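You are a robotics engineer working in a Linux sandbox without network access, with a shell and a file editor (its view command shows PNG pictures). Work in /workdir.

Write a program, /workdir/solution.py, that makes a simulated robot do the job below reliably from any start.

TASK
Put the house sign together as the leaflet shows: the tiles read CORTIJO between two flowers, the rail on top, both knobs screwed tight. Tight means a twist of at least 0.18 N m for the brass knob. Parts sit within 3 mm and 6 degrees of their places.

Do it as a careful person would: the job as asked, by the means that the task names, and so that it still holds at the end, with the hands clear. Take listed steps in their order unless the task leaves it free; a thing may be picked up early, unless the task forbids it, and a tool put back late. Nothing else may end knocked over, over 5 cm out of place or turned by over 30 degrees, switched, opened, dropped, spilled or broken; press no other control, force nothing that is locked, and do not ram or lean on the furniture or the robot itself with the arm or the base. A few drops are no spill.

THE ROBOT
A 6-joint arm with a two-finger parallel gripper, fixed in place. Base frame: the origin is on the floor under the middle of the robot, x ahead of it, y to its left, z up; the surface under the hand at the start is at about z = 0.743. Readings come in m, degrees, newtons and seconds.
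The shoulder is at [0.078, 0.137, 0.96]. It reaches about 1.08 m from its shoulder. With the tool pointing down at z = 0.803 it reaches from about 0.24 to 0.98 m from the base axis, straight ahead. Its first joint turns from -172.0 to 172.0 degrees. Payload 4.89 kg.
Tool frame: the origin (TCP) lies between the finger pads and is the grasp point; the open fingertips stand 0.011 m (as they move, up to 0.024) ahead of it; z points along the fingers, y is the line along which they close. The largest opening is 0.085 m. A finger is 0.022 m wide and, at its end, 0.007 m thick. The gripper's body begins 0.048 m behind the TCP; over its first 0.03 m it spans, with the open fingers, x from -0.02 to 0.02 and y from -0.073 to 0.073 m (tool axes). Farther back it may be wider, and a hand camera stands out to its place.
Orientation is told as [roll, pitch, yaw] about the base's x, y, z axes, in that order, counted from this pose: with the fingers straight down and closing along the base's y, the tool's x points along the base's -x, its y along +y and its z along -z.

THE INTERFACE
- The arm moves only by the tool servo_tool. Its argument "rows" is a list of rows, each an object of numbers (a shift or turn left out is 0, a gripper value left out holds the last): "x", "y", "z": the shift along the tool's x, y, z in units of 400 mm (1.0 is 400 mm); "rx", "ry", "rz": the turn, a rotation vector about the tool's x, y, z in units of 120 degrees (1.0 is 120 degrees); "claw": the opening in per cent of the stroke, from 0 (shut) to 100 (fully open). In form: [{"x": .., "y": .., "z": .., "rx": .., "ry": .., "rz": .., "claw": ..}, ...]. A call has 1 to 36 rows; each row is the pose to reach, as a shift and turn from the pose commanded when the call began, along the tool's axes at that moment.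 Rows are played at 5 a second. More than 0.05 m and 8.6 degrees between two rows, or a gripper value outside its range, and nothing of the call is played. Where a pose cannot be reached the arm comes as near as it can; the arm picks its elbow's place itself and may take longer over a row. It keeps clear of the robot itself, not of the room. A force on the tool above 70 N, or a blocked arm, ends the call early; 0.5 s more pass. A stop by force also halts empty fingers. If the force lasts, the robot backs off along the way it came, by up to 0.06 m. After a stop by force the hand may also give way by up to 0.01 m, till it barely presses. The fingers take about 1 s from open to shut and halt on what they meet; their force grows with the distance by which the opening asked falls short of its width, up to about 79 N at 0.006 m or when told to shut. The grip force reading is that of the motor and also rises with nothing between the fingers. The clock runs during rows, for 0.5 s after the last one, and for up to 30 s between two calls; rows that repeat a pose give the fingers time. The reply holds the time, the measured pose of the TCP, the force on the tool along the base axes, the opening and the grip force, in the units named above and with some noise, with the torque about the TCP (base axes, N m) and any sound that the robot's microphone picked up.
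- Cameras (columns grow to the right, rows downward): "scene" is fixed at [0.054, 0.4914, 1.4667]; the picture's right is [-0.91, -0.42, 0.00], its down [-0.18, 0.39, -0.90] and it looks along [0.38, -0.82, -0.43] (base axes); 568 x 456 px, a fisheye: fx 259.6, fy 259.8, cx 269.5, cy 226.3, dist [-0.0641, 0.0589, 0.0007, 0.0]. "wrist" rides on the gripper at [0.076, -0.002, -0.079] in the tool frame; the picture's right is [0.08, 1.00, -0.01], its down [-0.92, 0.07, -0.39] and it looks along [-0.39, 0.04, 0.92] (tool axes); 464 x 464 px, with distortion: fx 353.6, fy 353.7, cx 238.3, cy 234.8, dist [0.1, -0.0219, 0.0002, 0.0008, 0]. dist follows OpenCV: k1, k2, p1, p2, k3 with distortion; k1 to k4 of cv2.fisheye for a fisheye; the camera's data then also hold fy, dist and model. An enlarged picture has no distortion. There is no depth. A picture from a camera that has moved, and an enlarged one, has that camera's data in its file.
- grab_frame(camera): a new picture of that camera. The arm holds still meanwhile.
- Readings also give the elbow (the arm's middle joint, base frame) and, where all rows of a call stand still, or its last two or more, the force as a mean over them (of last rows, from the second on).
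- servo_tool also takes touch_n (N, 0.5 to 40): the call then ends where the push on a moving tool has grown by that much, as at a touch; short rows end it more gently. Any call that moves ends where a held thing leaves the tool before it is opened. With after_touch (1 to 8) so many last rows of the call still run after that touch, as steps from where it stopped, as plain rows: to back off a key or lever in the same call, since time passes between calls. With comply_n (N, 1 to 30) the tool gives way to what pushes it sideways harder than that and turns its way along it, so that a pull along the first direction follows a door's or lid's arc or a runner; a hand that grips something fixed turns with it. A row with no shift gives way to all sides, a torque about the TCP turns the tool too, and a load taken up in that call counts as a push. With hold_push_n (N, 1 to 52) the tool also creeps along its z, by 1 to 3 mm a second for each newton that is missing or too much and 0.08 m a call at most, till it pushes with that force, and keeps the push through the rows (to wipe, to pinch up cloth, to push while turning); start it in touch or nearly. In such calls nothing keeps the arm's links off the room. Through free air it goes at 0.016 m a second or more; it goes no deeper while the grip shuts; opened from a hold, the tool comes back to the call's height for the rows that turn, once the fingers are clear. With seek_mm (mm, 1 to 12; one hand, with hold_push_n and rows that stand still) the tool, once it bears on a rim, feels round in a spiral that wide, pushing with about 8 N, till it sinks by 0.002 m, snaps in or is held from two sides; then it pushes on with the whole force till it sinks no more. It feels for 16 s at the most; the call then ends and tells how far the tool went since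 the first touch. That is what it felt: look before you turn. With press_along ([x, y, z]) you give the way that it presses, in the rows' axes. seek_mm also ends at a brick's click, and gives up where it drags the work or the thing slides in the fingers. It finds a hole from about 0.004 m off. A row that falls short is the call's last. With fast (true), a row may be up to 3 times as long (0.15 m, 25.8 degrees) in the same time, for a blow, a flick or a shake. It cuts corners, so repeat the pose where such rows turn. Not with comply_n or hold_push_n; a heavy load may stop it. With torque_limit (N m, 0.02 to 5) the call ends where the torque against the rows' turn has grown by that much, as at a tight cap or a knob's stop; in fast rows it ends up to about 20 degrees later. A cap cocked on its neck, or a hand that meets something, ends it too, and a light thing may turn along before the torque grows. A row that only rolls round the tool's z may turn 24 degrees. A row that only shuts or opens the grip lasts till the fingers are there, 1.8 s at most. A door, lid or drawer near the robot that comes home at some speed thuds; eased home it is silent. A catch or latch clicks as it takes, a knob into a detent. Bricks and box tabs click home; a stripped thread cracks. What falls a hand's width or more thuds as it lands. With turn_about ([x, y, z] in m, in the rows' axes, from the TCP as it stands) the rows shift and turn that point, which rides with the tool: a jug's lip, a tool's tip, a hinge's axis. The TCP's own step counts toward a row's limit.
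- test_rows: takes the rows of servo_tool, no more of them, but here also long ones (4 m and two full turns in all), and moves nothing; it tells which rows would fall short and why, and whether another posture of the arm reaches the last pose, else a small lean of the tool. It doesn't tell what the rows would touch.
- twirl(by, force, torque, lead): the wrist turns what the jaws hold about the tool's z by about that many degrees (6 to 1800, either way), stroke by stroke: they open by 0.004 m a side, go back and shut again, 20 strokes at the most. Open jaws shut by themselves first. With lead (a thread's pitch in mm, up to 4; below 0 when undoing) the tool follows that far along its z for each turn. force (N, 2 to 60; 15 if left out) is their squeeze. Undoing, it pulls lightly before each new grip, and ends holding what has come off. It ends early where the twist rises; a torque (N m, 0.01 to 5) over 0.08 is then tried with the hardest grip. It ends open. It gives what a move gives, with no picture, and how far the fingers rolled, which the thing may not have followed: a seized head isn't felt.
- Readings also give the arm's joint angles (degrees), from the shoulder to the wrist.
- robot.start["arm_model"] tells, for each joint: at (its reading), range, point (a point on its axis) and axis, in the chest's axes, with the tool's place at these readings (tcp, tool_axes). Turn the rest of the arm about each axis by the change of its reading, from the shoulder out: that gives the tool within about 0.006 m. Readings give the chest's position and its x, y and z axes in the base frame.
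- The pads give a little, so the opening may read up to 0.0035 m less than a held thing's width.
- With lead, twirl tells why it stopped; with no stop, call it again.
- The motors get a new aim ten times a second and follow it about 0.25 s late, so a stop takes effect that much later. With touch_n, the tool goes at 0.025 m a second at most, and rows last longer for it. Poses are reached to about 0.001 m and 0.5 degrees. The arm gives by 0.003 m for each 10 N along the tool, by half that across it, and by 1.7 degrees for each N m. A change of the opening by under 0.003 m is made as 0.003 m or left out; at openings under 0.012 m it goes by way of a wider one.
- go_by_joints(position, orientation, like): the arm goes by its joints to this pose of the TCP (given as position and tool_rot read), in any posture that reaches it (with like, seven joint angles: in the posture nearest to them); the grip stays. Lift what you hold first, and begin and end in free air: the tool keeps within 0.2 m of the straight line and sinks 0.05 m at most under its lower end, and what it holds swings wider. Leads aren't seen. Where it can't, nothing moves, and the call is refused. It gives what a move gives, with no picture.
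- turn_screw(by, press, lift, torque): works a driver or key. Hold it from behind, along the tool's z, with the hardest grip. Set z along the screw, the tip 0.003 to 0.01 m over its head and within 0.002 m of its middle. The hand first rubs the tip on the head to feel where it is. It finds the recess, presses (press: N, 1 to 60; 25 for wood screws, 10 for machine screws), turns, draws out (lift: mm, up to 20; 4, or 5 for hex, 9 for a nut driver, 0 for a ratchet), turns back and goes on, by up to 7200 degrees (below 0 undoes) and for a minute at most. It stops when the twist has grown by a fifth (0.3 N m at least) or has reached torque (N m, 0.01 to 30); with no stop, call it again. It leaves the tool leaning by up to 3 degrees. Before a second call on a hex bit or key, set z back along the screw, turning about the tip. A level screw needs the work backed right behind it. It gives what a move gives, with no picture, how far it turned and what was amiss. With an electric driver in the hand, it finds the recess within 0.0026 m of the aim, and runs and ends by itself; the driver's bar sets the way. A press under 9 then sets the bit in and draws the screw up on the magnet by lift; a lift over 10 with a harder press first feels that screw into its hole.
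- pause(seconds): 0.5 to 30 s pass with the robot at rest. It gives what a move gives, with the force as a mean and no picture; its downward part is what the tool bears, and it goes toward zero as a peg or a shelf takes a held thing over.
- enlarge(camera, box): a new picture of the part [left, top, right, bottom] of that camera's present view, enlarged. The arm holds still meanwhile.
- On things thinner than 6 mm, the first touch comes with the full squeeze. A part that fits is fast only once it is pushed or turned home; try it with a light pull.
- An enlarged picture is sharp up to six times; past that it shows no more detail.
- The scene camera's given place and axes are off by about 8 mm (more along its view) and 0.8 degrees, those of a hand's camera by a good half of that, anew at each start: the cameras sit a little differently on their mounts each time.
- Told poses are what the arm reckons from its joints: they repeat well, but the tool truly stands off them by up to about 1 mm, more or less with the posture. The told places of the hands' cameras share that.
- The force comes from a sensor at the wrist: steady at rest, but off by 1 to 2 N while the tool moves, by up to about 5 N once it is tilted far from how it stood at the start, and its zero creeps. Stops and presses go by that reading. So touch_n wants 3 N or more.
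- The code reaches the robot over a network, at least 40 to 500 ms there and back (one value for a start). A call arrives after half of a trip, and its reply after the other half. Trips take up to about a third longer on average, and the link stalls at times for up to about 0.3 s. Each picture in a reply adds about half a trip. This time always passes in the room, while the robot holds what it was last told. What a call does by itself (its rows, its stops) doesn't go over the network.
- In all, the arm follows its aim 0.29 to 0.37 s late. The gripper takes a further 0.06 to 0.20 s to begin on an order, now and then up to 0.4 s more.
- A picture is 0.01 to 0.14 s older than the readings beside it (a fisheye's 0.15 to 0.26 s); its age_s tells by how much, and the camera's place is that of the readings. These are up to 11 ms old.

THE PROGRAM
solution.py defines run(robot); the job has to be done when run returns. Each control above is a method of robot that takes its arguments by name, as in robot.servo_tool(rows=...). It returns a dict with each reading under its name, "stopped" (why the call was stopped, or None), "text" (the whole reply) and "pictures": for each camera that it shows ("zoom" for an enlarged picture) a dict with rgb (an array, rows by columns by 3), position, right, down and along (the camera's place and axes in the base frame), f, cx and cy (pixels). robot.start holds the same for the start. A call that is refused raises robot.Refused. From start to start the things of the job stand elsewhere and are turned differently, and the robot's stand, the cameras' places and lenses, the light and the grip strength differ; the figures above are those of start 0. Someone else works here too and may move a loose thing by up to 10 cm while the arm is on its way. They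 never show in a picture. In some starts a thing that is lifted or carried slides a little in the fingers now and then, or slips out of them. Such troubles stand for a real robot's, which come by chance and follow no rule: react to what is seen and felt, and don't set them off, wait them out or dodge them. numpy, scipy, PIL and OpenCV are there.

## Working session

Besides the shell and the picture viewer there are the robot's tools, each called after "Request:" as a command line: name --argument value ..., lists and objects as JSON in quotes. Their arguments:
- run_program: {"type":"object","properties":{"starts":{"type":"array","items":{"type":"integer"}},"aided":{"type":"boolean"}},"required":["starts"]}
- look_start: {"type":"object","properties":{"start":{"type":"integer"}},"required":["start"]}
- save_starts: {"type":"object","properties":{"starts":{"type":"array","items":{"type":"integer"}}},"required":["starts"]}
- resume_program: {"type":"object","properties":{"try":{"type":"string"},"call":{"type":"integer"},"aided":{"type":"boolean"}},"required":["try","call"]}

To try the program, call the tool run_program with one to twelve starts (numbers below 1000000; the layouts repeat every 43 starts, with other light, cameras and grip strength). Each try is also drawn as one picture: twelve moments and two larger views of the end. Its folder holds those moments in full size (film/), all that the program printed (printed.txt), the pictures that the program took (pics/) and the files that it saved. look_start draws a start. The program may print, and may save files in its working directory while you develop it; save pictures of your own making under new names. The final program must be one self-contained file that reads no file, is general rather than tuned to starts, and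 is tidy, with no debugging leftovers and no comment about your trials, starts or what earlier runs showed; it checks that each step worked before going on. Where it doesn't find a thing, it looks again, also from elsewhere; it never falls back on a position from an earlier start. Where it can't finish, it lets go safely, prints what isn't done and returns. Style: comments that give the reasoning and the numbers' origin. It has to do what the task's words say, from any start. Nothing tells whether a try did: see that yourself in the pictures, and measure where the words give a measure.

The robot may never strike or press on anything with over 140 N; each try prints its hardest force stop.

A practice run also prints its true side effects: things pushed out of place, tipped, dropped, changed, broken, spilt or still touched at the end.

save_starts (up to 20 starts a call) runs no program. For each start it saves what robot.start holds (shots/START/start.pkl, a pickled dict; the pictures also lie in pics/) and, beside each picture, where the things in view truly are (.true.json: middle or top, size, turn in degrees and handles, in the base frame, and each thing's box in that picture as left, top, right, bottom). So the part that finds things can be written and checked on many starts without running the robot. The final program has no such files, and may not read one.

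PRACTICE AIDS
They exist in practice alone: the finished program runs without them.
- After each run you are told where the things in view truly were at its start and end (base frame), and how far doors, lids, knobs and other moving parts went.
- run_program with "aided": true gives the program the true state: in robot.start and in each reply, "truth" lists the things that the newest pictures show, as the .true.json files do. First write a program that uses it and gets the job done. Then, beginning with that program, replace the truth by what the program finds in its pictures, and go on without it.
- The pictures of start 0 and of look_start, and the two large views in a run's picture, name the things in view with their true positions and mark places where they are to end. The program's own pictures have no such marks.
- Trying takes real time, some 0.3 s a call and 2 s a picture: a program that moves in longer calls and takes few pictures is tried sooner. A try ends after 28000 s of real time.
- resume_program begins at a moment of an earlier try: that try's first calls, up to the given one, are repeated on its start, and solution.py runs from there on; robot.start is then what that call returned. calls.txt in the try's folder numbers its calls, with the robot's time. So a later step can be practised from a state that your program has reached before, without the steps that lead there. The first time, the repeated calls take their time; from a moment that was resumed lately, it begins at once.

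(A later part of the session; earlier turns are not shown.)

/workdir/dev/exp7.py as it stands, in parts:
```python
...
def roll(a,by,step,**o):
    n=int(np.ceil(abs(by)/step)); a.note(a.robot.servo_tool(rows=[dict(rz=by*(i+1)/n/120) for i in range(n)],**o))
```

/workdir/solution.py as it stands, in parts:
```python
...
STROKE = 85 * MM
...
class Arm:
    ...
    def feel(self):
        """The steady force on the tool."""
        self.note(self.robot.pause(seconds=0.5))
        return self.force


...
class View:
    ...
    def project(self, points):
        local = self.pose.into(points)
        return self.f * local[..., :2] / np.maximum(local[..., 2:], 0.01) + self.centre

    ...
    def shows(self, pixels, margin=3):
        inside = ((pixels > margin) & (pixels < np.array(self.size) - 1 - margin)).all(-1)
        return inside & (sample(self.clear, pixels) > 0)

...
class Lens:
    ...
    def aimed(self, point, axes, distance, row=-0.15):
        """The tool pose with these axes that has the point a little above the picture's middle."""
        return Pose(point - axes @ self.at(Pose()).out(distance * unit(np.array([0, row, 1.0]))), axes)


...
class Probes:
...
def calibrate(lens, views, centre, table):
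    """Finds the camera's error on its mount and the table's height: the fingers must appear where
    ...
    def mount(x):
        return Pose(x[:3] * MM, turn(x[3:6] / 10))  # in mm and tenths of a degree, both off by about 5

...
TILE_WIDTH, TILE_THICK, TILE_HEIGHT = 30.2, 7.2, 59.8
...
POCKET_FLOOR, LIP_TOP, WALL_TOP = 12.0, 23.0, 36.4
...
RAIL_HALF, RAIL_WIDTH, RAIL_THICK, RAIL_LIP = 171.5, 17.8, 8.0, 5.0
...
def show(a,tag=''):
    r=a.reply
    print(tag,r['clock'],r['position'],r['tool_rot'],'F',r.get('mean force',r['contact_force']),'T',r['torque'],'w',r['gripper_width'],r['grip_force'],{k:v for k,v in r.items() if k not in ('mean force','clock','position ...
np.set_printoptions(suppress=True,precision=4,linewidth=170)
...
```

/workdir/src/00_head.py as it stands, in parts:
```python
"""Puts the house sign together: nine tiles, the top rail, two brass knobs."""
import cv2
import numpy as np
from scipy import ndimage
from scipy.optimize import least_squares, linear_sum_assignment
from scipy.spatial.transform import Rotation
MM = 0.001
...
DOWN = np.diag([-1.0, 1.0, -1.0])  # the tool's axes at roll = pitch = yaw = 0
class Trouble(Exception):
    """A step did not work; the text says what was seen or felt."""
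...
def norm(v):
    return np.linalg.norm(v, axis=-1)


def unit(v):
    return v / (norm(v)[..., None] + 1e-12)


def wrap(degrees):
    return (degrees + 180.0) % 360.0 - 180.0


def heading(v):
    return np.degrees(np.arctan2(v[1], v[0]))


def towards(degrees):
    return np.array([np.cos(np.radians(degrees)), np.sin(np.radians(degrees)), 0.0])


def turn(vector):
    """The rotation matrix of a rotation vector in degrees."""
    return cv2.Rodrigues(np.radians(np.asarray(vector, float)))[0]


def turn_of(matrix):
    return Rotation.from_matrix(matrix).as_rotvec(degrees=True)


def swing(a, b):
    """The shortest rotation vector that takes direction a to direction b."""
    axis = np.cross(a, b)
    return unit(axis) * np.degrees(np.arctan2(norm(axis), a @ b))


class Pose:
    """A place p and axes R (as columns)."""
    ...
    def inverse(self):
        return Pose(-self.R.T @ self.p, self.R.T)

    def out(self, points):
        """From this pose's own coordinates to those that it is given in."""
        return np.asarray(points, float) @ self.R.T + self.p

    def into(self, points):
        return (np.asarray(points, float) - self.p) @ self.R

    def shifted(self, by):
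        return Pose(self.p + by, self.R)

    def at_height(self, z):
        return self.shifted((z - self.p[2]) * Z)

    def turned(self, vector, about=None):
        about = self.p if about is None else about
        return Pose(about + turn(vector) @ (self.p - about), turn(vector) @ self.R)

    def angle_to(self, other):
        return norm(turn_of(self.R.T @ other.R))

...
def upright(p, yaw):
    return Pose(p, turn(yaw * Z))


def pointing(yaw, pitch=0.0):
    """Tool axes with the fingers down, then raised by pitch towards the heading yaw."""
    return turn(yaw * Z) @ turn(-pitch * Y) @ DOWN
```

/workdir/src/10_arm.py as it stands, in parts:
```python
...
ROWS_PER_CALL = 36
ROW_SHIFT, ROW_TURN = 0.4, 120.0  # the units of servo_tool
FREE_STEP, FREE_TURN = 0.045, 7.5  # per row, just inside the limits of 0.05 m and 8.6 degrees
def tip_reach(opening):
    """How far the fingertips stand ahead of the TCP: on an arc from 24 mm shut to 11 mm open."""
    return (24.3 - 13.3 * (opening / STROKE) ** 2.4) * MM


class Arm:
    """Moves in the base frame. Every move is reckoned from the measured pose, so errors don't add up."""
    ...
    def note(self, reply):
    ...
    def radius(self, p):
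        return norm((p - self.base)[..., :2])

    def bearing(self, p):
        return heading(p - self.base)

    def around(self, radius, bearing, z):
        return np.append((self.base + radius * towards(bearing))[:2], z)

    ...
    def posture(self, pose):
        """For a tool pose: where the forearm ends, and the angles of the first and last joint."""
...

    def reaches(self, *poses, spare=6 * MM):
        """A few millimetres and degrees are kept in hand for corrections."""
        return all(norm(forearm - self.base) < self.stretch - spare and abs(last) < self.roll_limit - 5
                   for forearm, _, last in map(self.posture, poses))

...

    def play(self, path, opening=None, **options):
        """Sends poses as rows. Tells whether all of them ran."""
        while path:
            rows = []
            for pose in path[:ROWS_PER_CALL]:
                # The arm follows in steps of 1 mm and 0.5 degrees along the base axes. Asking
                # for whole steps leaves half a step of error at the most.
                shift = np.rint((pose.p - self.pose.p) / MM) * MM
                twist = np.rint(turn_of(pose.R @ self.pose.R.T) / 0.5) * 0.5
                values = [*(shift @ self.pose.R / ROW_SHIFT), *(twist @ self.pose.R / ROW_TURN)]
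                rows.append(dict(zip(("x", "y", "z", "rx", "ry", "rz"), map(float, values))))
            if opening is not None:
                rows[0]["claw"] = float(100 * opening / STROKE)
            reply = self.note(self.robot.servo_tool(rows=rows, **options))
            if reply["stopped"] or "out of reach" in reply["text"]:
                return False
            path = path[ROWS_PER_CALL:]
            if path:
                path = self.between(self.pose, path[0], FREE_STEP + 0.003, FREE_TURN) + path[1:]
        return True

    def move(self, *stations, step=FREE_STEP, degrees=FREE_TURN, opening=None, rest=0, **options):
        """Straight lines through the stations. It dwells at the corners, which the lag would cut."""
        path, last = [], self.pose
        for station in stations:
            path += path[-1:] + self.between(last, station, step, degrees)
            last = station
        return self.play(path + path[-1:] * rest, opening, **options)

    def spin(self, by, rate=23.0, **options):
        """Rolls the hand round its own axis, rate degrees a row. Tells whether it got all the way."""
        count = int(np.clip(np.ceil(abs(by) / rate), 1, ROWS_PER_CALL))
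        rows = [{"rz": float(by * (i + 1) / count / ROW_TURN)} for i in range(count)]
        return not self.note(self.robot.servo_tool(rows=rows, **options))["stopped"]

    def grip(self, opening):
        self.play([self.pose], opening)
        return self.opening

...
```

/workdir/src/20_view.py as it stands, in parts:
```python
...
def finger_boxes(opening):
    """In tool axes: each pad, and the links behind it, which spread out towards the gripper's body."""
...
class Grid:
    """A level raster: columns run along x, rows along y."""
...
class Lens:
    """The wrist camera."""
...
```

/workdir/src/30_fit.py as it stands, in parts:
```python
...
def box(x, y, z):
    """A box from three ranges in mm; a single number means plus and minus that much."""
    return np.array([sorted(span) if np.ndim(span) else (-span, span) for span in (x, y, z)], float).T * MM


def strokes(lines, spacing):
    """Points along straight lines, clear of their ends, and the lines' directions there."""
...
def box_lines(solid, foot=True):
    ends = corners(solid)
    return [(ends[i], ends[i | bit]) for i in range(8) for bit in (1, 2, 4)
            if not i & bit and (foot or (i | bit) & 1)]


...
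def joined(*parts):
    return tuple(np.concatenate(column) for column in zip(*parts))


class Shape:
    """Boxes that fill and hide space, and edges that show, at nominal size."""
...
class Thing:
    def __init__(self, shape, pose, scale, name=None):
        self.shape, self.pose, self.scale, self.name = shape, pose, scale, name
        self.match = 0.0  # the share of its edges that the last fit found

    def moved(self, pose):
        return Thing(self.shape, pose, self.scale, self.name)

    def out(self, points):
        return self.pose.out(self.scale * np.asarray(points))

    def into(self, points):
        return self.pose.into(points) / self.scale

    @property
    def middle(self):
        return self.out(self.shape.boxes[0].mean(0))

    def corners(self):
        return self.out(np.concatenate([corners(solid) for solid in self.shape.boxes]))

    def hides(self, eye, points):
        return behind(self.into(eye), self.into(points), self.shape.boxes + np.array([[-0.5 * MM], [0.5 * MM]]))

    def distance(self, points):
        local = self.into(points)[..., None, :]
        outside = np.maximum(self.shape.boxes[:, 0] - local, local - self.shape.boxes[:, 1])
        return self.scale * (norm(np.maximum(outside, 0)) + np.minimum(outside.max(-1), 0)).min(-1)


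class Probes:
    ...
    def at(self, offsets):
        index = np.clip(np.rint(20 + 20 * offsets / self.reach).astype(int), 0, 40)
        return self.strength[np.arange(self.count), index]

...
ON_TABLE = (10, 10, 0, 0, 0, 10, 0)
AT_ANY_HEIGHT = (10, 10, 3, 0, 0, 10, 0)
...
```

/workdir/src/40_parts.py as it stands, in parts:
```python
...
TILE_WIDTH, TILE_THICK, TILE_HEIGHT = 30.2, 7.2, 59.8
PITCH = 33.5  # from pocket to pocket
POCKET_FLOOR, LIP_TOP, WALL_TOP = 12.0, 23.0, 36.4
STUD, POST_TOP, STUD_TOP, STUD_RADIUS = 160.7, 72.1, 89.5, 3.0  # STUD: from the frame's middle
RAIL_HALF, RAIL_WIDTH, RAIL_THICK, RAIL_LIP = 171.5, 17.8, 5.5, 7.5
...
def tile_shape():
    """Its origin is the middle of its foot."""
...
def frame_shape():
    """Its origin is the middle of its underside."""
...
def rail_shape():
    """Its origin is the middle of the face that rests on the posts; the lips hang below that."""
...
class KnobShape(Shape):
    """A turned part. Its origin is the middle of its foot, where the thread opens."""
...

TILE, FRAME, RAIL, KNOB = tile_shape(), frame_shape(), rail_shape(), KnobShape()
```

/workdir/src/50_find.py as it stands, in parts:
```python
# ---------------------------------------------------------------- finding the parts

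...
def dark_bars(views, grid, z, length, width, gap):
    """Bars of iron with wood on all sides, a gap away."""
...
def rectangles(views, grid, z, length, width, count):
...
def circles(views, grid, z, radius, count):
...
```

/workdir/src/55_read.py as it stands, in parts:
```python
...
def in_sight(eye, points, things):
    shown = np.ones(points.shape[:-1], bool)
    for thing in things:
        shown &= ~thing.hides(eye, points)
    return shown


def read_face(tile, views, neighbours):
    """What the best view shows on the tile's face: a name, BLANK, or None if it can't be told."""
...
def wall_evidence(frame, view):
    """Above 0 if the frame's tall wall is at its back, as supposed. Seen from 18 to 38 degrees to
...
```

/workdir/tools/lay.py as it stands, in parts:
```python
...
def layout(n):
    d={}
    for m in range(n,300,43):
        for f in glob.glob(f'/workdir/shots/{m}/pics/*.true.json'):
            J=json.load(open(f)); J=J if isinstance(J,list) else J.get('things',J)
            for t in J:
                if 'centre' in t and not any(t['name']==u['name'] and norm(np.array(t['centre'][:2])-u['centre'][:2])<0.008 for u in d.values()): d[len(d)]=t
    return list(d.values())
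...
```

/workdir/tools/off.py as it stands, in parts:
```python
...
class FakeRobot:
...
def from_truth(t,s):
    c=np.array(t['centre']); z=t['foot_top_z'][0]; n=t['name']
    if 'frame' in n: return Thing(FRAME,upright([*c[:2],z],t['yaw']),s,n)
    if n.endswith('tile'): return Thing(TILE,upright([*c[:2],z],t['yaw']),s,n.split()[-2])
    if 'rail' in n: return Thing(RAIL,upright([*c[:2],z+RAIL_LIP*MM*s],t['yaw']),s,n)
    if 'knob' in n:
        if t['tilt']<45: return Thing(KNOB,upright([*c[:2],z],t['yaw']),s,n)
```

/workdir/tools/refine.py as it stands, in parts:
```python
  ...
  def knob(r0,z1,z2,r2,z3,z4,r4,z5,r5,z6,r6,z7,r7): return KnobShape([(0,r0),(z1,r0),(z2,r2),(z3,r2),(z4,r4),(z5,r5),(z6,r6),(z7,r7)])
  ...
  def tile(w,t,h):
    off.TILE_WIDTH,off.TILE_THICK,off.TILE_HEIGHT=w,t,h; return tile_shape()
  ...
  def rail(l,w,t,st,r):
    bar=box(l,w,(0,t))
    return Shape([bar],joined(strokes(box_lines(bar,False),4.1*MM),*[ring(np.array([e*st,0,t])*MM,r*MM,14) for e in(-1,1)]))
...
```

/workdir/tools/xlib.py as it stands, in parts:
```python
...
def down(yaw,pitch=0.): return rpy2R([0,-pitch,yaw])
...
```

View /tmp/a.png

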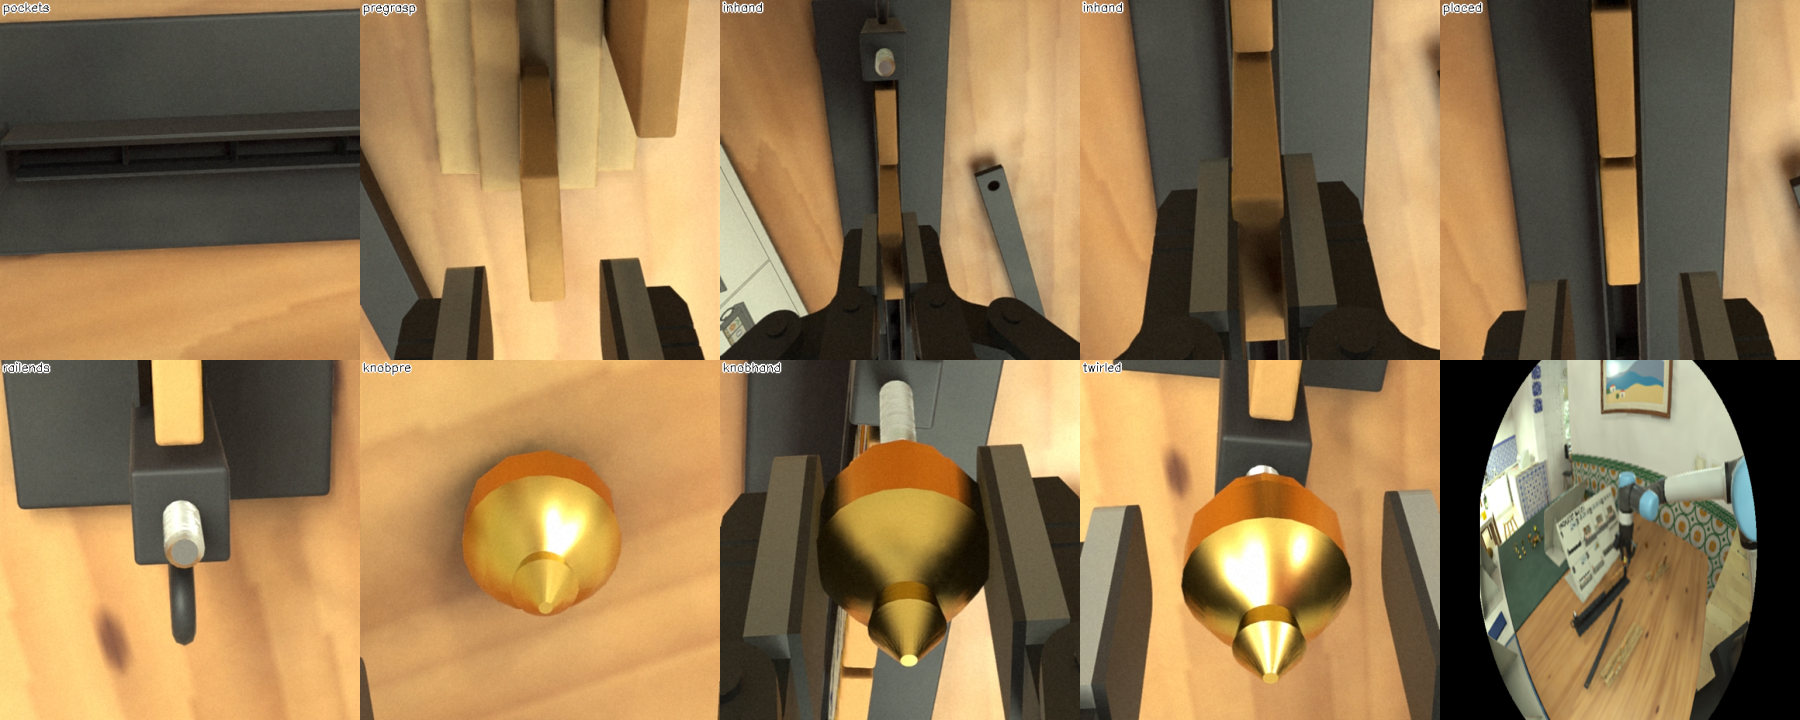

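View /workdir/runs/012_start6/film/09_307s.png

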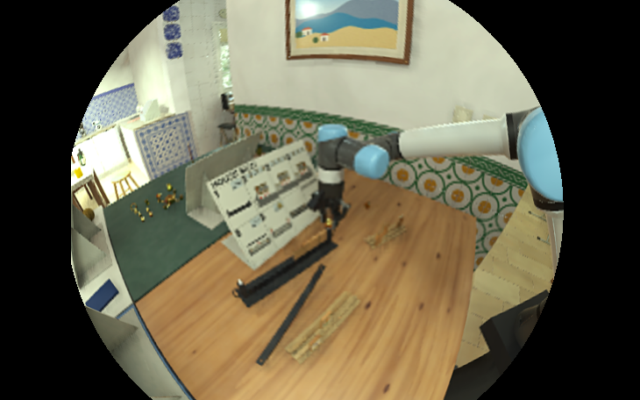

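```bash
cd /workdir && python - <<'E'
import re
p='src/10_arm.py'; s=open(p).read()
old=s[s.index("    def reaches("):s.index("    def play(")]
new='''    def overreach(self, pose):
        """Above 0 if the pose is too far away; 6 mm are kept in hand for corrections."""
        return norm(self.posture(pose)[0] - self.base) - self.stretch + 6 * MM

    def reaches(self, *poses):
        return all(self.overreach(pose) < 0 and abs(self.posture(pose)[2]) < self.roll_limit - 5 for pose in poses)

    def drawn_in(self, pose, radius=2.0):
        """The pose, brought towards the base until it is within reach and the wrist within the radius."""
        inward = -towards(self.bearing(self.wrist(pose)))
        pose = pose.shifted(max(0, self.radius(self.wrist(pose)) - radius) * inward)
        return pose.shifted(1.15 * max(0, self.overreach(pose)) * inward)  # the arm slopes by up to 30 degrees

    def between(self, a, b, step, degrees):
        """Poses from a to b. Seen from above the wrist goes straight, and the hand spins
        the way round that its last joint allows, so that what it holds stays level."""
        leans, yaws = [], []
        for pose in (a, b):
            _, first, last = self.posture(pose)
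            lean = swing(-Z, pose.R[:, 2])
            yaw = heading(-turn(-lean) @ pose.R[:, 0])
            leans.append(turn(-yaw * Z) @ lean)
            yaws.append(first - last + wrap(yaw - first + last))
        way = max(norm(b.p - a.p), norm(self.wrist(b) - self.wrist(a)))
        count = int(np.ceil(max(way / step, np.hypot(yaws[1] - yaws[0], norm(leans[1] - leans[0])) / degrees, 1)))
        while True:
            path = []
            for t in np.arange(1, count + 1) / count:
                yaw, lean, wrist, z = [(1 - t) * u + t * v for u, v in
                                       (yaws, leans, map(self.wrist, (a, b)), (a.p[2], b.p[2]))]
                axes = turn(yaw * Z) @ turn(lean) @ DOWN
                path.append(Pose(wrist + self.hand * axes[:, 2], axes).at_height(z))
            if all(p.angle_to(q) < FREE_TURN + 0.2 and norm(q.p - p.p) < FREE_STEP + MM
                   for p, q in zip([a] + path, path)):
                return path
            count += 1

'''
s=s.replace(old,new)
old=s[s.index("    def spin("):s.index("    def grip(")]
new='''    def spin(self, by, rate=23.0, lead=0.0, **options):
        """Rolls the hand round its own axis, rate degrees a row, advancing by lead for each turn.
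        Tells whether it got all the way."""
        count = int(np.clip(np.ceil(abs(by) / rate), 1, ROWS_PER_CALL))
        rows = [{"rz": float(angle / ROW_TURN), "z": float(lead * angle / 360 / ROW_SHIFT)}
                for angle in by * np.arange(1, count + 1) / count]
        return not self.note(self.robot.servo_tool(rows=rows, **options))["stopped"]

'''
s=s.replace(old,new)
open(p,'w').write(s)
p='src/00_head.py'; s=open(p).read()
s=s.replace('import cv2\n','from functools import lru_cache, partial\nfrom itertools import islice, product\n\nimport cv2\n').replace('least_squares, linear_sum_assignment','least_squares')
open(p,'w').write(s)
p='src/40_parts.py'; s=open(p).read()
s=s.replace("TILE, FRAME, RAIL, KNOB = tile_shape(), frame_shape(), rail_shape(), KnobShape()\n","""TILE, FRAME, RAIL, KNOB = tile_shape(), frame_shape(), rail_shape(), KnobShape()
HOLDER = Shape([box(22, 10, (0, 16))], ((), ()))  # the piece of a holder that is surely round each tile
""")
open(p,'w').write(s)
E
cat > src/60_bench.py <<'E'

# ---------------------------------------------------------------- getting about above the table

@lru_cache(maxsize=None)
def finger_points(opening_mm):
    """Points on the fingers' surfaces, closer together than a tile is thick."""
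    points = []
    for solid in finger_boxes(opening_mm * MM):
        lines = [np.linspace(low, high, int((high - low) / (6.5 * MM)) + 2) for low, high in solid.T]
        lattice = np.stack(np.meshgrid(*lines), -1).reshape(-1, 3)
        points.append(lattice[((lattice == solid[0]) | (lattice == solid[1])).any(1)])
    return np.concatenate(points)


class Area:
    """A convex area, seen from above, that grows as places are added."""

    def __init__(self):
        self.outline = np.zeros((0, 2))

    def add(self, points):
        points = np.concatenate([self.outline, np.reshape(points, (-1, 3))[:, :2]])
        self.outline = cv2.convexHull(points.astype(np.float32))[:, 0].astype(float)

    def beyond(self, points):
        """How far the points lie outside; below 0 inside."""
        outward = unit(np.roll(self.outline, -1, axis=0) - self.outline)[:, ::-1] * (1, -1)
        outward = np.concatenate([outward, unit(outward + np.roll(outward, 1, axis=0))])  # blunts the corners
        return (np.asarray(points)[..., :2] @ outward.T - (self.outline @ outward.T).max(0)).max(-1)


class Bench:
    """What is known of the table and the things on it, and how the hand gets about above them."""

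    def __init__(self, arm, lens):
        self.arm, self.lens = arm, lens
        self.table = 0.743  # as told, to about 1 cm; the first survey measures it
        self.frame, self.loose, self.holders = None, [], []
        self.fitted = {}  # the parts in the frame, with their poses in its coordinates
        self.held = None  # the part in the hand, with its pose in the tool's coordinates
        self.top = Area()  # where parts have stood, so that there is table top
        self.room = Area()  # that, and all between it and the robot

    def assembly(self, frame):
        return [frame] + [part.moved(frame.pose * part.pose) for part in self.fitted.values()]

    def things(self, but=None):
        everything = (self.assembly(self.frame) if self.frame else []) + self.loose + self.holders
        return [thing for thing in everything if thing is not but]

    def in_hand(self):
        return [self.held.moved(self.arm.pose * self.held.pose)] if self.held else []

    def note_place(self, thing):
        self.top.add(thing.corners())
        self.room.add(thing.corners())

    def bulk(self, tool):
        """Balls round the gripper's body, the camera and the wrist joints: their centres and radii."""
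        forearm, first, _ = self.arm.posture(tool)
        palm = [(0, y * MM, -68 * MM) for y in (-45, -22, 0, 22, 45)]
        shank = [(0, 0, z * MM) for z in (-100, -140, -190)]
        joints = [self.arm.wrist(tool), forearm + self.arm.side * towards(first + 90), forearm]
        return (np.array([*tool.out(palm + shank), self.lens.at(tool).out(-12 * MM * Z), *joints]),
                np.repeat([20, 42, 30, 60], [5, 3, 1, 3]) * MM)

    def outline(self, tool, openings=(0,)):
        """The same with the fingers and what they hold."""
        points = [finger_points(round(opening / MM)) for opening in openings]
        points = tool.out(np.concatenate(points + ([self.held.corners()] if self.held else [])))
        return joined(self.bulk(tool), (points, np.zeros(len(points))))

    def has_room(self, tool):
        """Walls and the leaflet's easel may stand just outside the parts. The wrist, with the forearm
        beside it, keeps over them; the hand may stand out further the higher it is, as the easel leans back."""
        centres, radii = self.bulk(tool)
        hand = self.room.beyond(centres) + radii - 0.45 * (centres[:, 2] - self.table)
        return self.room.beyond(self.arm.wrist(tool)) < 0.04 and hand[:-3].max() < 0.05

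    def crowding(self, tool, grasp, thing):
        """A cost for how near the hand comes to other things on its way down to the pose; inf if it can't get there."""
        if not self.arm.reaches(tool, tool.shifted(grasp.lift * Z)) or not self.has_room(tool):
            return np.inf
        points, radii = self.outline(tool, (grasp.width, grasp.opening))
        if (points[:, 2] - radii).min() < self.table + 1 * MM:
            return np.inf
        # Nothing here overhangs but the frame's rings, so the end of the way and one place above it will do.
        points, radii = joined((points, radii), (points + 25 * MM * Z, radii))
        cost = 0.0
        for other in self.things(but=thing):
            near = slice(None) if other.distance(tool.p) < 0.09 else radii > 0
            gap = (other.distance(points[near]) - radii[near]).min()
            if gap < 0.5 * MM:
                return np.inf
            cost += 6 * np.exp(-gap / (2 * MM)) + np.exp(-gap / (15 * MM))
        return cost

    def free_height(self):
        """3 cm above everything known, and above a frame not yet found."""
        return 0.03 + max([self.table + 0.095] + [thing.corners()[:, 2].max() for thing in self.things()])

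    def raised(self, tool):
        points, radii = self.outline(tool)
        return self.arm.drawn_in(tool.shifted(max(0, self.free_height() - (points[:, 2] - radii).min()) * Z))

    def go(self, *stations, **options):
        if not self.arm.move(*stations, **options):
            raise Trouble(f"a move ended early: {self.arm.reply['stopped'] or 'out of reach'}")

    def travel(self, goal, opening=None):
        """Up, across above everything, and down. For a wide turn the hand first comes in, away from the easel."""
        stations = [self.raised(self.arm.pose), self.raised(goal)]
        if abs(self.arm.posture(goal)[2] - self.arm.roll) > 20:
            sweep = max(norm((self.outline(pose)[0] - self.arm.wrist(pose))[:, :2])[[8, *range(-16, 0)]].max()
                        for pose in stations)
            stations[1:1] = [self.arm.drawn_in(pose, 0.87 - sweep) for pose in stations]
        stations.append(goal)
        stations = [b for a, b in zip([self.arm.pose] + stations, stations)
                    if b is goal or norm(b.p - a.p) > 3 * MM or a.angle_to(b) > 1]
        self.go(*stations, step=0.03 if self.held else FREE_STEP, opening=opening, rest=1)

    def free_spots(self, thing):
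        """Places on the table with much room round them, at an easy distance, the best first."""
        places = Grid(self.frame.pose.p, 0.5, 0.02).places(self.table).reshape(-1, 3)
        places = places[self.top.beyond(places) < 0]
        room = np.min([other.distance(places) for other in self.things(but=thing)], axis=0)
        rating = np.minimum(room, 0.1) - 0.15 * abs(self.arm.radius(places) - 0.62) - 0.1 * self.room.beyond(places)
        spots = []
        for i in np.argsort(-rating):
            if room[i] > 0.055 and len(spots) < 6 and all(norm(places[i] - spot) > 0.05 for spot in spots):
                spots.append(places[i])
        return spots

E
cat > src/70_grasp.py <<'E'

# ---------------------------------------------------------------- ways to take hold

class Grasp:
    """The fingers close level, across the heading yaw, on a point of the thing, with their tips
    depth beyond it. tilt raises them towards that heading. lean tips the hand sideways for more reach;
    the thing follows that as the fingers shut. All lengths are given in mm."""

    def __init__(self, thing, point, yaw, width, gap, depth, lift, tilt=0, lean=0, cost=0.0):
        self.width = width * MM * thing.scale
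        self.opening, self.lift = self.width + 2 * gap * MM, lift * MM
        self.cost = cost + abs(tilt) / 8 + (lean / 3) ** 2
        point, axes = thing.out(np.array(point) * MM), pointing(yaw, tilt)
        square = Pose(point - (tip_reach(self.width) - depth * MM) * axes[:, 2], axes)
        tool = square.turned(lean * towards(yaw), point)
        tips = tool.out(corners(box(11.5, self.opening / 2 / MM + 8, (0, tip_reach(self.width) / MM))))
        rise = max(0, thing.corners()[:, 2].min() + 2.5 * MM - tips[:, 2].min()) * Z  # keeps them off the table
        self.tool = thing.pose.inverse() * tool.shifted(rise)  # the tool in the thing's coordinates
        self.hold = square.shifted(rise).inverse() * thing.pose  # the held thing in the tool's


def tile_grasps(tile):
    """By the faces, near the top. Between close neighbours the fingers open less, go in only with
    their thin ends, or keep to one side."""
    return [Grasp(tile, (x, 0, TILE_HEIGHT - depth), tile.pose.yaw + side, TILE_THICK, gap, depth, 70, tilt, lean,
                  abs(x) / 4 + (7 - gap) / 4 + (9 - depth) / 3)
            for side, x, (gap, depth), tilt, lean in product(
                (0, 180), (0, -4, 4, -9, 9), ((7, 9), (3.5, 9), (3.5, 5)), range(-32, 33, 8), (0, -4, 4, -8, 8))]


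def rail_grasps(rail):
    """Across the middle, where it balances."""
    return [Grasp(rail, (x, 0, 0), rail.pose.yaw + side, RAIL_WIDTH, 8, 6, 30, tilt, lean, (x / 12) ** 2)
            for side, x, tilt, lean in product((0, 180), range(-45, 46, 15), range(-48, 49, 6), (0, -4, 4, -8, 8))]


def frame_grasps(frame):
    """Across both walls of its channel."""
    return [Grasp(frame, (0, 0, 18), frame.pose.yaw + side, 14.5, 9, 8, 22, tilt)
            for side, tilt in product((0, 180), range(-30, 31, 6))]


def knob_grasps(knob, tilts):
    """By the band, from any side. The knob is round, so in the hand it is the same from all of them."""
    grasps = []
    for yaw, gap, tilt in product(range(0, 360, 15), (9, 4), tilts):
        grasps.append(Grasp(knob, (0, 0, 11.5), knob.pose.yaw + yaw, 24.8, gap, 8.5, 45, tilt, cost=(9 - gap) / 4))
        grasps[-1].hold = grasps[-1].hold * upright((0, 0, 0), yaw)
    return grasps


def lying_grasps(thing, tilts):
    """For a thing on its side, with the hand leaning over its top end by these angles."""
    yaw = heading(-thing.pose.R[:, 2])
    return [Grasp(thing, (0, 0, 15.5), yaw + side, 24.8, gap, 5.5, 45, -tilt if side else tilt, cost=(9 - gap) / 4)
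            for side, gap, tilt in product((0, 180), (9, 4), tilts)]


def plans(bench, thing, grasps, goals):
    """Grasps that work both where the thing is and at one of the goals: cost, grasp, the goal's number."""
    for grasp in sorted(grasps, key=lambda grasp: grasp.cost):
        cost = grasp.cost + bench.crowding(thing.pose * grasp.tool, grasp, thing)
        if cost < np.inf:
            rolls = [bench.arm.posture(thing.pose * grasp.tool)[2]]
            tools = [goal * grasp.hold.inverse() for goal in goals]
            costs = [bench.crowding(tool, grasp, thing) + abs(bench.arm.posture(tool)[2] - rolls[0]) / 300
                     + 0.5 * number / len(tools) for number, tool in enumerate(tools)]
            if min(costs, default=np.inf) < np.inf:
                yield cost + min(costs), grasp, int(np.argmin(costs))


def best_plan(bench, thing, grasps, goals):
    return min(islice(plans(bench, thing, grasps, goals), 24), key=lambda plan: plan[0], default=None)


def can_turn_knobs(arm, frame):
    """The fingers must point straight down over both studs, from 2 cm above a knob's first place there."""
    tools = [Pose(frame.out(np.array([end * STUD, 0, STUD_TOP + 45]) * MM), DOWN) for end in (-1, 1)]
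    return max(map(arm.overreach, tools))


def nearer_places(bench):
    """Poses for the frame with both studs in reach and room left to grip the other parts, the nearest first."""
    frame = bench.frame
    rim = strokes(box_lines(box(192.5, 35, (0, 6)), foot=False), 8 * MM)[0]
    moves = sorted(product(range(-210, 211, 15), range(-120, 121, 8), range(-24, 25, 2)),
                   key=lambda move: norm(np.array(move) * (1, 1, 2)))
    for x, y, yaw in moves:
        moved = frame.moved(frame.pose * upright((x * MM, y * MM, 0), yaw))
        studs = moved.out(np.outer((-1, 1), STUD * MM * X))
        if (bench.arm.radius(studs).max() < 0.93 and bench.room.beyond(moved.out(rim)).max() < 0.015
                and can_turn_knobs(bench.arm, moved) < -6 * MM
                and all(moved.distance(other.middle) > 0.038 and other.distance(moved.out(rim)).min() > 0.01
                        for other in bench.things(but=frame))):
            yield moved.pose

E
cat > tools/plantest.py <<'E'
import sys; sys.path.insert(0,'/workdir/tools')
from lay import *
_G=Grasp.__init__
def gi(self,thing,point,yaw,width,gap,depth,lift,tilt=0,lean=0,cost=0.0):
    _G(self,thing,point,yaw,width,gap,depth,lift,tilt,lean,cost); self.d='x%d g%.0f d%.0f t%d l%d'%(point[0],gap,depth,tilt,lean)
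Grasp.__init__=gi
def world(n):
    a=Arm(FakeRobot(n)); L=Lens(a); B=Bench(a,L); T=layout(n)
    f=[t for t in T if 'frame' in t['name']][0]; s=f['size'][0]/.385; B.frame=from_truth(f,s); B.table=B.frame.pose.p[2]
    az=a.bearing(B.frame.pose.p)
    B.room.add([a.base,a.around(.5,az-20,0),a.around(.72,az-15,0),a.around(.8,az+5,0),a.around(.73,az+30,0)]); B.note_place(B.frame)
    for t in T:
        if t is f or not any(k in t['name'] for k in ('tile','rail','knob')) or 'holder' in t['name']: continue
        th=from_truth(t,s)
        if th is None:
            th=Thing(KNOB,upright([*t['centre'][:2],B.table],t['yaw'])*Pose(np.array([-16,0,12.4])*MM*s,turn(90*Y)),s,'knob')
        elif th.shape is TILE: B.holders.append(Thing(HOLDER,th.pose.at_height(B.table),s)); th.pose=th.pose.at_height(B.table+.0055)
        else: th.pose=th.pose.at_height(B.table+(RAIL_LIP*MM*s if th.shape is RAIL else 0))
        B.loose.append(th); B.note_place(th)
    return a,L,B,s
if __name__=='__main__':
  for n in map(int,sys.argv[1:]):
    a,L,B,s=world(n); o='%2d'%n; t0=time.time()
    if can_turn_knobs(a,B.frame)>0:
        goals=list(islice(nearer_places(B),8)); p=best_plan(B,B.frame,frame_grasps(B.frame),goals)
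        if p: g=goals[p[2]]; o+=' FRAME %s %.0f %s'%((B.frame.pose.into(g.p)*1000).round()[:2],wrap(g.yaw-B.frame.pose.yaw),p[1].d); B.frame.pose=g
        else: o+=' FRAME NONE %d'%len(goals)
    for k,name in enumerate(SIGN):
        seat=Pose(np.array([(k-4)*PITCH,0,POCKET_FLOOR])*MM*s); c=[t for t in B.loose if t.name==name.lower()]
        if c:
            t=c[0]; p=best_plan(B,t,tile_grasps(t),[B.frame.pose*seat]); B.loose.remove(t)
            if not p: o+=' | %s NONE'%name
            elif p[1].d!='x0 g7 d9 t0 l0': o+=' | %s %s c%.0f'%(name[0],p[1].d,p[0])
        B.fitted[k]=Thing(TILE,seat,s)
    t=[t for t in B.loose if t.shape is RAIL][0]; seats=[upright(POST_TOP*MM*s*Z,y) for y in (0,180)]
    p=best_plan(B,t,rail_grasps(t),[B.frame.pose*q for q in seats]); o+=' | RAIL '+(p[1].d if p else 'NONE'); B.loose.remove(t); B.fitted['rail']=Thing(RAIL,seats[0],s)
    for t in [t for t in B.loose if t.shape is KNOB]:
        spots=B.free_spots(t); goals=[upright(q,y) for q in spots for y in range(0,360,30)]
        if t.pose.R[2,2]>.5:
            p=best_plan(B,t,knob_grasps(t,[0]),goals[:3]); o+=' | K '+(p[1].d if p else 'NONE')
        else:
            o+=' | L%d '%len(spots)
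            for y in range(8):
                t.pose=t.pose.turned(45*Z,t.middle); p=next(plans(B,t,lying_grasps(t,[30,60]),goals),None); o+=str(abs(int(p[1].d.split('t')[1].split()[0]))//10) if p else '-'
    print(o,'%.0fs'%(time.time()-t0),flush=True)
E
(python tools/plantest.py $(seq 0 19) > /tmp/p1.txt 2>&1 & OMP_NUM_THREADS=1 python tools/plantest.py $(seq 20 39) > /tmp/p2.txt 2>&1; wait); cat /tmp/p1.txt /tmp/p2.txt
```

```text
 0 | f x0 g7 d9 t-8 l0 c4 | RAIL x0 g8 d6 t-36 l0 | K x0 g9 d8 t0 l0 | K x0 g9 d8 t0 l0 6s
 1 | I x0 g7 d9 t8 l0 c3 | J x0 g7 d9 t16 l0 c5 | RAIL x0 g8 d6 t-18 l0 | K x0 g9 d8 t0 l0 | L6 -333---- 5s
 2 FRAME [ -0. -16.] 12 x0 g9 d8 t0 l0 | RAIL x0 g8 d6 t0 l0 | K x0 g9 d8 t0 l0 | L6 ----3333 5s
 3 FRAME [0. 0.] 4 x0 g9 d8 t0 l0 | RAIL x0 g8 d6 t0 l0 | K x0 g9 d8 t0 l0 | L6 33----33 5s
 4 | C x0 g4 d5 t0 l0 c7 | RAIL x0 g8 d6 t18 l0 | K x0 g9 d8 t0 l0 | K x0 g9 d8 t0 l0 5s
 5 | RAIL x0 g8 d6 t0 l0 | K x0 g9 d8 t0 l0 | K x0 g9 d8 t0 l0 4s
 6 | RAIL x0 g8 d6 t0 l0 | K x0 g9 d8 t0 l0 | K x0 g9 d8 t0 l0 4s
 7 | RAIL x0 g8 d6 t0 l0 | L6 63333333 | K x0 g9 d8 t0 l0 5s
 8 | I x0 g4 d5 t0 l0 c7 | RAIL x0 g8 d6 t0 l0 | K x0 g9 d8 t0 l0 | L6 -----333 5s
 9 | f x4 g7 d9 t0 l0 c3 | RAIL x0 g8 d6 t-18 l0 | L6 33333--3 | K x0 g9 d8 t0 l0 5s
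10 | O x9 g7 d9 t0 l0 c6 | J x0 g7 d9 t-8 l0 c3 | RAIL x0 g8 d6 t-42 l4 | K x0 g9 d8 t0 l0 | K x0 g9 d8 t0 l0 5s
11 | RAIL x0 g8 d6 t-30 l0 | K x0 g9 d8 t0 l0 | K x0 g9 d8 t0 l0 5s
12 | RAIL x0 g8 d6 t0 l0 | L6 3333---- | K x0 g9 d8 t0 l0 4s
13 | RAIL x0 g8 d6 t0 l0 | K x0 g9 d8 t0 l0 | L6 -3------ 4s
14 FRAME [ 45. -24.] 2 x0 g9 d8 t0 l0 | RAIL x0 g8 d6 t0 l0 | K x0 g9 d8 t0 l0 | K x0 g9 d8 t0 l0 6s
15 | RAIL x0 g8 d6 t-18 l4 | K x0 g9 d8 t0 l0 | L6 33----33 4s
16 FRAME [-105.  112.] -10 x0 g9 d8 t-12 l0 | RAIL x0 g8 d6 t0 l0 | K x0 g9 d8 t0 l0 | L6 ----3333 5s
17 FRAME [-0.  8.] 4 x0 g9 d8 t0 l0 | RAIL x0 g8 d6 t0 l0 | K x0 g9 d8 t0 l0 | L6 --3333-- 4s
18 | f x0 g7 d9 t-8 l0 c3 | RAIL x0 g8 d6 t-36 l0 | K x0 g9 d8 t0 l0 | K x0 g9 d8 t0 l0 4s
19 | RAIL x0 g8 d6 t0 l0 | K x0 g9 d8 t0 l0 | L6 ----333- 4s
20 | RAIL x15 g8 d6 t-42 l4 | K x0 g9 d8 t0 l0 | K x0 g9 d8 t0 l0 5s
21 | O x0 g7 d9 t-16 l0 c5 | R x0 g7 d9 t0 l-4 c4 | RAIL x15 g8 d6 t-36 l8 | K x0 g9 d8 t0 l0 | K x0 g9 d8 t0 l0 6s
22 | RAIL x0 g8 d6 t0 l0 | K x0 g9 d8 t0 l0 4s
23 | C x-4 g7 d9 t0 l0 c7 | O x0 g7 d9 t-8 l0 c3 | RAIL x0 g8 d6 t-18 l4 | K x0 g9 d8 t0 l0 | L6 -3-33--- 6s
24 | I x4 g7 d9 t0 l0 c4 | RAIL x0 g8 d6 t0 l0 | L6 -33333-3 | K x0 g9 d8 t0 l0 6s
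25 FRAME [ -0. -16.] 2 x0 g9 d8 t0 l0 | C x9 g7 d9 t0 l0 c5 | RAIL x0 g8 d6 t-6 l0 | K x0 g9 d8 t0 l0 | L6 ----333- 5s
26 FRAME [-0. -8.] 2 x0 g9 d8 t0 l0 | RAIL x0 g8 d6 t-6 l0 | K x0 g9 d8 t0 l0 | K x0 g9 d8 t0 l0 5s
27 FRAME [ 15. -16.] 6 x0 g9 d8 t0 l0 | C x9 g7 d9 t0 l0 c5 | RAIL x0 g8 d6 t0 l0 | L6 -3------ | K x0 g9 d8 t0 l0 5s
28 | RAIL x0 g8 d6 t-18 l0 | L6 -333333- 5s
29 | RAIL x0 g8 d6 t0 l0 | K x0 g9 d8 t0 l0 4s
30 | RAIL x0 g8 d6 t-12 l0 | L6 3--33333 5s
31 | J x0 g7 d9 t-8 l0 c4 | RAIL x0 g8 d6 t18 l0 | L6 3333333- | L6 -33----- 5s
32 | RAIL x0 g8 d6 t12 l0 | K x0 g9 d8 t0 l0 | L6 -----333 5s
33 FRAME [15. -8.] 2 x0 g9 d8 t0 l0 | R x0 g7 d9 t8 l0 c4 | J x0 g7 d9 t16 l0 c6 | RAIL x0 g8 d6 t-36 l0 | L6 --3-33-- 5s
34 FRAME [-0.  8.] 8 x0 g9 d8 t0 l0 | f x0 g4 d5 t0 l0 c7 | C x-4 g7 d9 t0 l0 c6 | RAIL x0 g8 d6 t-6 l0 | K x0 g9 d8 t0 l0 | K x0 g9 d8 t0 l0 4s
35 FRAME [-0.  8.] 4 x0 g9 d8 t0 l0 | RAIL x0 g8 d6 t0 l0 | K x0 g9 d8 t0 l0 | L6 --3333-- 5s
36 | f x0 g7 d9 t-8 l0 c4 | RAIL x30 g8 d6 t-48 l4 | K x0 g9 d8 t0 l0 | L6 3--33--3 4s
37 | RAIL x0 g8 d6 t-18 l0 | K x0 g9 d8 t0 l0 3s
38 | RAIL x0 g8 d6 t0 l0 | K x0 g9 d8 t0 l0 | L6 -333---- 4s
39 | RAIL x0 g8 d6 t-30 l0 | K x0 g9 d8 t0 l0 | L6 -333333- 5s
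```

```bash
cd /workdir && cat > src/80_scout.py <<'E'

# ---------------------------------------------------------------- looking

KIT = Counter([*SIGN, "frame", "rail", "knob", "knob"])
FOUND = 0.68  # a shape in its true place matches 0.75 to 0.95 of its edges, on bare wood up to about 0.6

# Views that show each place within half a metre of the frame from at least three sides: the TCP's distance
# from the base, its bearing from the frame's, its height, the hand's yaw from that bearing, and its pitch.
SURVEY = [(0.62, -25, 0.35, 120, -15), (0.74, -20, 0.35, 80, -15), (0.82, 5, 0.32, 80, 5), (0.62, 5, 0.35, 80, 5),
          (0.74, 10, 0.35, 40, 5), (0.5, -20, 0.35, 40, 5), (0.5, -20, 0.35, 0, 5), (0.56, 0, 0.35, -80, 5),
          (0.56, 30, 0.35, -40, 5), (0.74, 30, 0.35, -40, 5), (0.74, 30, 0.35, -80, 5), (0.74, 5, 0.35, -80, 5),
          (0.74, -10, 0.35, -120, 5), (0.74, 25, 0.35, -165, -5)]


def slanting(yaw, degrees):
    """A line of sight that leans from straight down towards the heading yaw."""
    return pointing(yaw, degrees)[:, 2]


def best_of(things):
    return max(things, key=lambda thing: thing.match)


def showing(views, point):
    return [view for view in views if view.shows(view.project([point]))[0]]


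def overlaps(thing, other):
    return other.distance(np.vstack([thing.middle, 0.3 * thing.middle + 0.7 * thing.corners()[:8]])).min() < 0


class Scout:
    """Finds and checks the parts with the wrist camera, and keeps the bench's record of them."""

    def __init__(self, bench):
        self.bench, self.arm, self.lens = bench, bench.arm, bench.lens
        self.bearing = None  # of the frame, once the camera is calibrated
        self.last_frame = None
        self.hints = []  # where missing things were last

    def inspect(self, points, line=-Z, margin=15 * MM, nearest=0.17, screens=()):
        """Looks at the points as nearly along the line as there is room for, past the screens."""
        points = np.reshape(points, (-1, 3))
        bench, camera = self.bench, self.lens.at(Pose()).R
        first, floor = self.arm.bearing(points.mean(0)) - 10, bench.free_height() + tip_reach(0)
        options = []
        for yaw, pitch, row in product(range(0, 360, 15), range(-30, 31, 10), (-0.4, -0.15, 0.1, 0.4)):
            axes = pointing(yaw, pitch)
            astray = np.degrees(np.arccos(min(1, line @ axes @ camera @ unit(np.array([0, row, 1])))))
            cost = astray / 5 + abs(pitch) / 20 + abs(wrap(first - yaw) - self.arm.roll) / 120
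            options += [(cost + distance / 0.08 + 12 * abs(row + 0.15) * margin / distance, axes, distance, row)
                        for distance in nearest * 1.22 ** np.arange(6)]
        best, least = None, np.inf
        for cost, axes, distance, row in sorted(options, key=lambda option: option[0]):
            if cost > least:
                break
            tool = self.lens.aimed(points.mean(0), axes, distance, row)
            if floor < tool.p[2] < bench.table + 0.35 and self.arm.reaches(tool) and bench.has_room(tool):
                cost += 12 * np.mean(~in_sight(self.lens.at(tool).p, points, screens))
                if cost < least:
                    best, least = tool, cost
        if best is None:
            raise Trouble("there is no place for the camera to look from")
        bench.travel(best, STROKE)
        return self.lens.look(points, margin)

    def sweep(self, tools):
        """Whole pictures from high up. Falling short of a pose does no harm, but meeting something does."""
        views = []
        for tool in tools:
            if not self.arm.move(self.arm.drawn_in(tool), opening=STROKE, rest=1) and self.arm.reply["stopped"]:
                raise Trouble(f"a move ended early: {self.arm.reply['stopped']}")
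            views.append(self.lens.look())
        return views

    def survey(self, bearing):
        tools = [Pose(self.arm.around(radius, bearing + aside, self.bench.table + height),
                      pointing(bearing + aside + yaw, pitch)) for radius, aside, height, yaw, pitch in SURVEY]
        self.bench.room.add([self.arm.base, *map(self.arm.wrist, tools)])
        return self.sweep(tools)

    def spot_frame(self):
        """The frame's bearing. The hand first turns on the spot, where it is known to have room."""
        arm, table = self.arm, self.bench.table
        bearing, radius, views = arm.bearing(arm.wrist(arm.pose)), arm.radius(arm.wrist(arm.pose)), []
        for sure in (0.68, 0.6, 0.4):  # the frame rates over 0.7, shadows and the like up to 0.65
            wrist = arm.around(radius, bearing, table + 0.585)
            turns = [pointing(bearing + yaw, 12) for yaw in range(-100, 101, 50)]
            views += self.sweep([Pose(wrist + arm.hand * axes[:, 2], axes) for axes in turns])
            for score, pose in dark_bars(views, Grid(wrist, 1.0, 6 * MM), table + 6 * MM, 0.33, 0.06, 0.04):
                if score > sure and 0.4 < arm.radius(pose.p) < 1.15:
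                    return arm.bearing(pose.p)
            bearing, radius = bearing + np.clip(25 - bearing, -20, 20), 0.55  # towards the scene camera's field
        raise Trouble("the frame is nowhere to be seen")

    def missing(self):
        return KIT - Counter(thing.name for thing in self.bench.things())

    def lose(self, thing):
        self.hints.append(thing.middle)
        if thing is self.bench.frame:
            self.bench.frame = None
        self.bench.loose = [other for other in self.bench.loose if other is not thing]

    def take_stock(self):
        """Searches until the whole kit is accounted for: where the missing parts were last,
        then all over the table, then from nearer round its edges."""
        arm, bench, views = self.arm, self.bench, []
        if self.bearing is None:
            bearing = self.spot_frame()
            views = self.survey(bearing)
            bench.table = calibrate(self.lens, views, arm.around(0.72, bearing + 5, 0), bench.table)
            self.search(views, arm.around(0.76, bearing + 5, 0), 0.62)
            self.bearing = arm.bearing(bench.frame.pose.p) if bench.frame else None
        if self.bearing is None:
            raise Trouble("what looked like the frame is something else")
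        hints, self.hints = self.hints[-2:], []
        edges = [arm.around(radius, self.bearing + aside, 0) for aside in (-18, 24) for radius in (0.85, 0.6)]
        for centre in hints + [None] * (not views) + edges:
            if self.missing() and centre is None:
                bench.travel(bench.raised(arm.pose))
                views += self.survey(self.bearing)
                self.search(views, arm.around(0.76, self.bearing + 5, 0), 0.62)
            elif self.missing():
                centre = np.append(centre[:2], bench.table + 0.03)
                views += [self.inspect(centre, slanting(arm.bearing(centre) + yaw, 22), 0.2, 0.36)
                          for yaw in range(-140, 141, 70)]
                self.search(views, centre, 0.36)
        if self.missing():
            raise Trouble("not found: " + ", ".join(self.missing().elements()))

    def search(self, views, centre, half):
        if self.missing()["frame"]:
            self.find_frame(views, Grid(centre, half + 0.05, 4 * MM))
        if self.bench.frame and self.missing()["rail"]:
            self.find_rail(views, Grid(centre, half + 0.1, 3 * MM))
        if self.bench.frame and self.missing().keys() & set(SIGN):
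            self.find_tiles(views, Grid(centre, half, 1.25 * MM))
        if self.bench.frame and self.missing()["knob"]:
            self.find_knobs(views, Grid(centre, half, 1.25 * MM))

    def enter(self, thing):
        self.bench.loose.append(thing)
        self.bench.note_place(thing)

    def vacant(self, thing):
        """Whether the thing could stand there: not in another, and not far outside the known room."""
        return (self.bench.room.beyond(thing.middle) < 0.3
                and not any(overlaps(thing, other) for other in self.bench.things() if other.shape is not HOLDER))

    def measure(self, bar, freedom=ON_TABLE, others=()):
        """Fits the frame or the rail to close views of both its ends, from straight above, where heights don't matter."""
        height = POST_TOP if bar.shape is FRAME else 0
        ends = sorted(bar.out(np.array([(-STUD, 0, height), (STUD, 0, height)]) * MM),
                      key=lambda end: norm(end - self.arm.pose.p))
        return fit(bar, [self.inspect(end, margin=40 * MM) for end in ends], (5, 2.5, 1.2), freedom, others)

    def check_frame(self):
        frame = self.bench.frame
        if self.measure(frame, others=self.bench.assembly(frame)).match < FOUND - 0.1:  # iron on iron is faint
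            self.lose(frame)
            raise Trouble("the frame isn't where it was")

    def find_frame(self, views, grid):
        bench, old = self.bench, self.last_frame
        scales, stretch = ([old.scale], 0) if old else ((0.92, 0.97, 1.03, 1.09), 0.04)
        for _, pose in dark_bars(views, grid, bench.table + 6 * MM, 0.33, 0.06, 0.04):
            if old and abs(wrap(pose.yaw - old.pose.yaw)) > 90:
                pose = pose.turned(180 * Z)
            guesses = [Thing(FRAME, pose.at_height(bench.table), scale, "frame") for scale in scales]
            frame = best_of(fit(guess, views, (12, 6, 3, 1.5), (15, 15, 0, 0, 0, 5, stretch), bench.assembly(guess))
                            for guess in guesses)
            if frame.match > FOUND:
                bench.note_place(frame)
                self.measure(frame, (5, 5, 0, 0, 0, 2, stretch / 4), bench.assembly(frame))
                if not bench.fitted:
                    sides = [self.inspect(frame.out(WALL_TOP * MM * Z), slanting(frame.pose.yaw + side, 28), 0.06)
                             for side in (-90, 90)]
                    if sum(wall_evidence(frame, view) for view in views + 3 * sides) < 0:
                        frame.pose = frame.pose.turned(180 * Z)
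                bench.frame = self.last_frame = frame
                return

    def find_rail(self, views, grid):
        bench, scale = self.bench, self.bench.frame.scale
        height = bench.table + RAIL_LIP * MM * scale
        for _, pose in dark_bars(views, grid, height + RAIL_THICK * MM, 2 * RAIL_HALF * MM * scale, 0.016, 0.014):
            rail = fit(Thing(RAIL, pose.at_height(height), scale, "rail"), views, (12, 6, 3, 1.5), others=bench.things())
            if rail.match > FOUND and self.vacant(rail) and self.measure(rail, others=bench.things()).match > FOUND:
                return self.enter(rail)

    def find_tiles(self, views, grid):
        """Tiles are told by their tops, and count as found once their faces have been read."""
        bench, scale, close = self.bench, self.bench.frame.scale, []
        foot = bench.table + 5.5 * MM  # in a holder
        tops = rectangles(views, grid, foot + TILE_HEIGHT * MM * scale, TILE_WIDTH * MM * scale,
                          TILE_THICK * MM * scale, 20)
        guesses = [fit(Thing(TILE, pose.at_height(foot), scale), showing(views, pose.p), (4, 2, 1.2), AT_ANY_HEIGHT)
                   for _, pose in tops]
        misses = 0
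        for tile in guesses:
            if misses < 3 and self.missing().keys() & set(SIGN) and tile.match > FOUND and self.vacant(tile):
                screens = bench.things() + [other for other in guesses[:len(SIGN)] if not overlaps(tile, other)]
                self.read(tile, views, close, screens)
                if self.missing()[tile.name]:
                    self.enter(tile)
                    bench.holders.append(Thing(HOLDER, tile.pose.at_height(bench.table), scale))
                else:
                    misses += 1

    def read(self, tile, views, close, screens):
        """Names the tile and turns its pose the right way round. Close views serve its neighbours too."""
        if tile.into(self.arm.base)[1] > 0:
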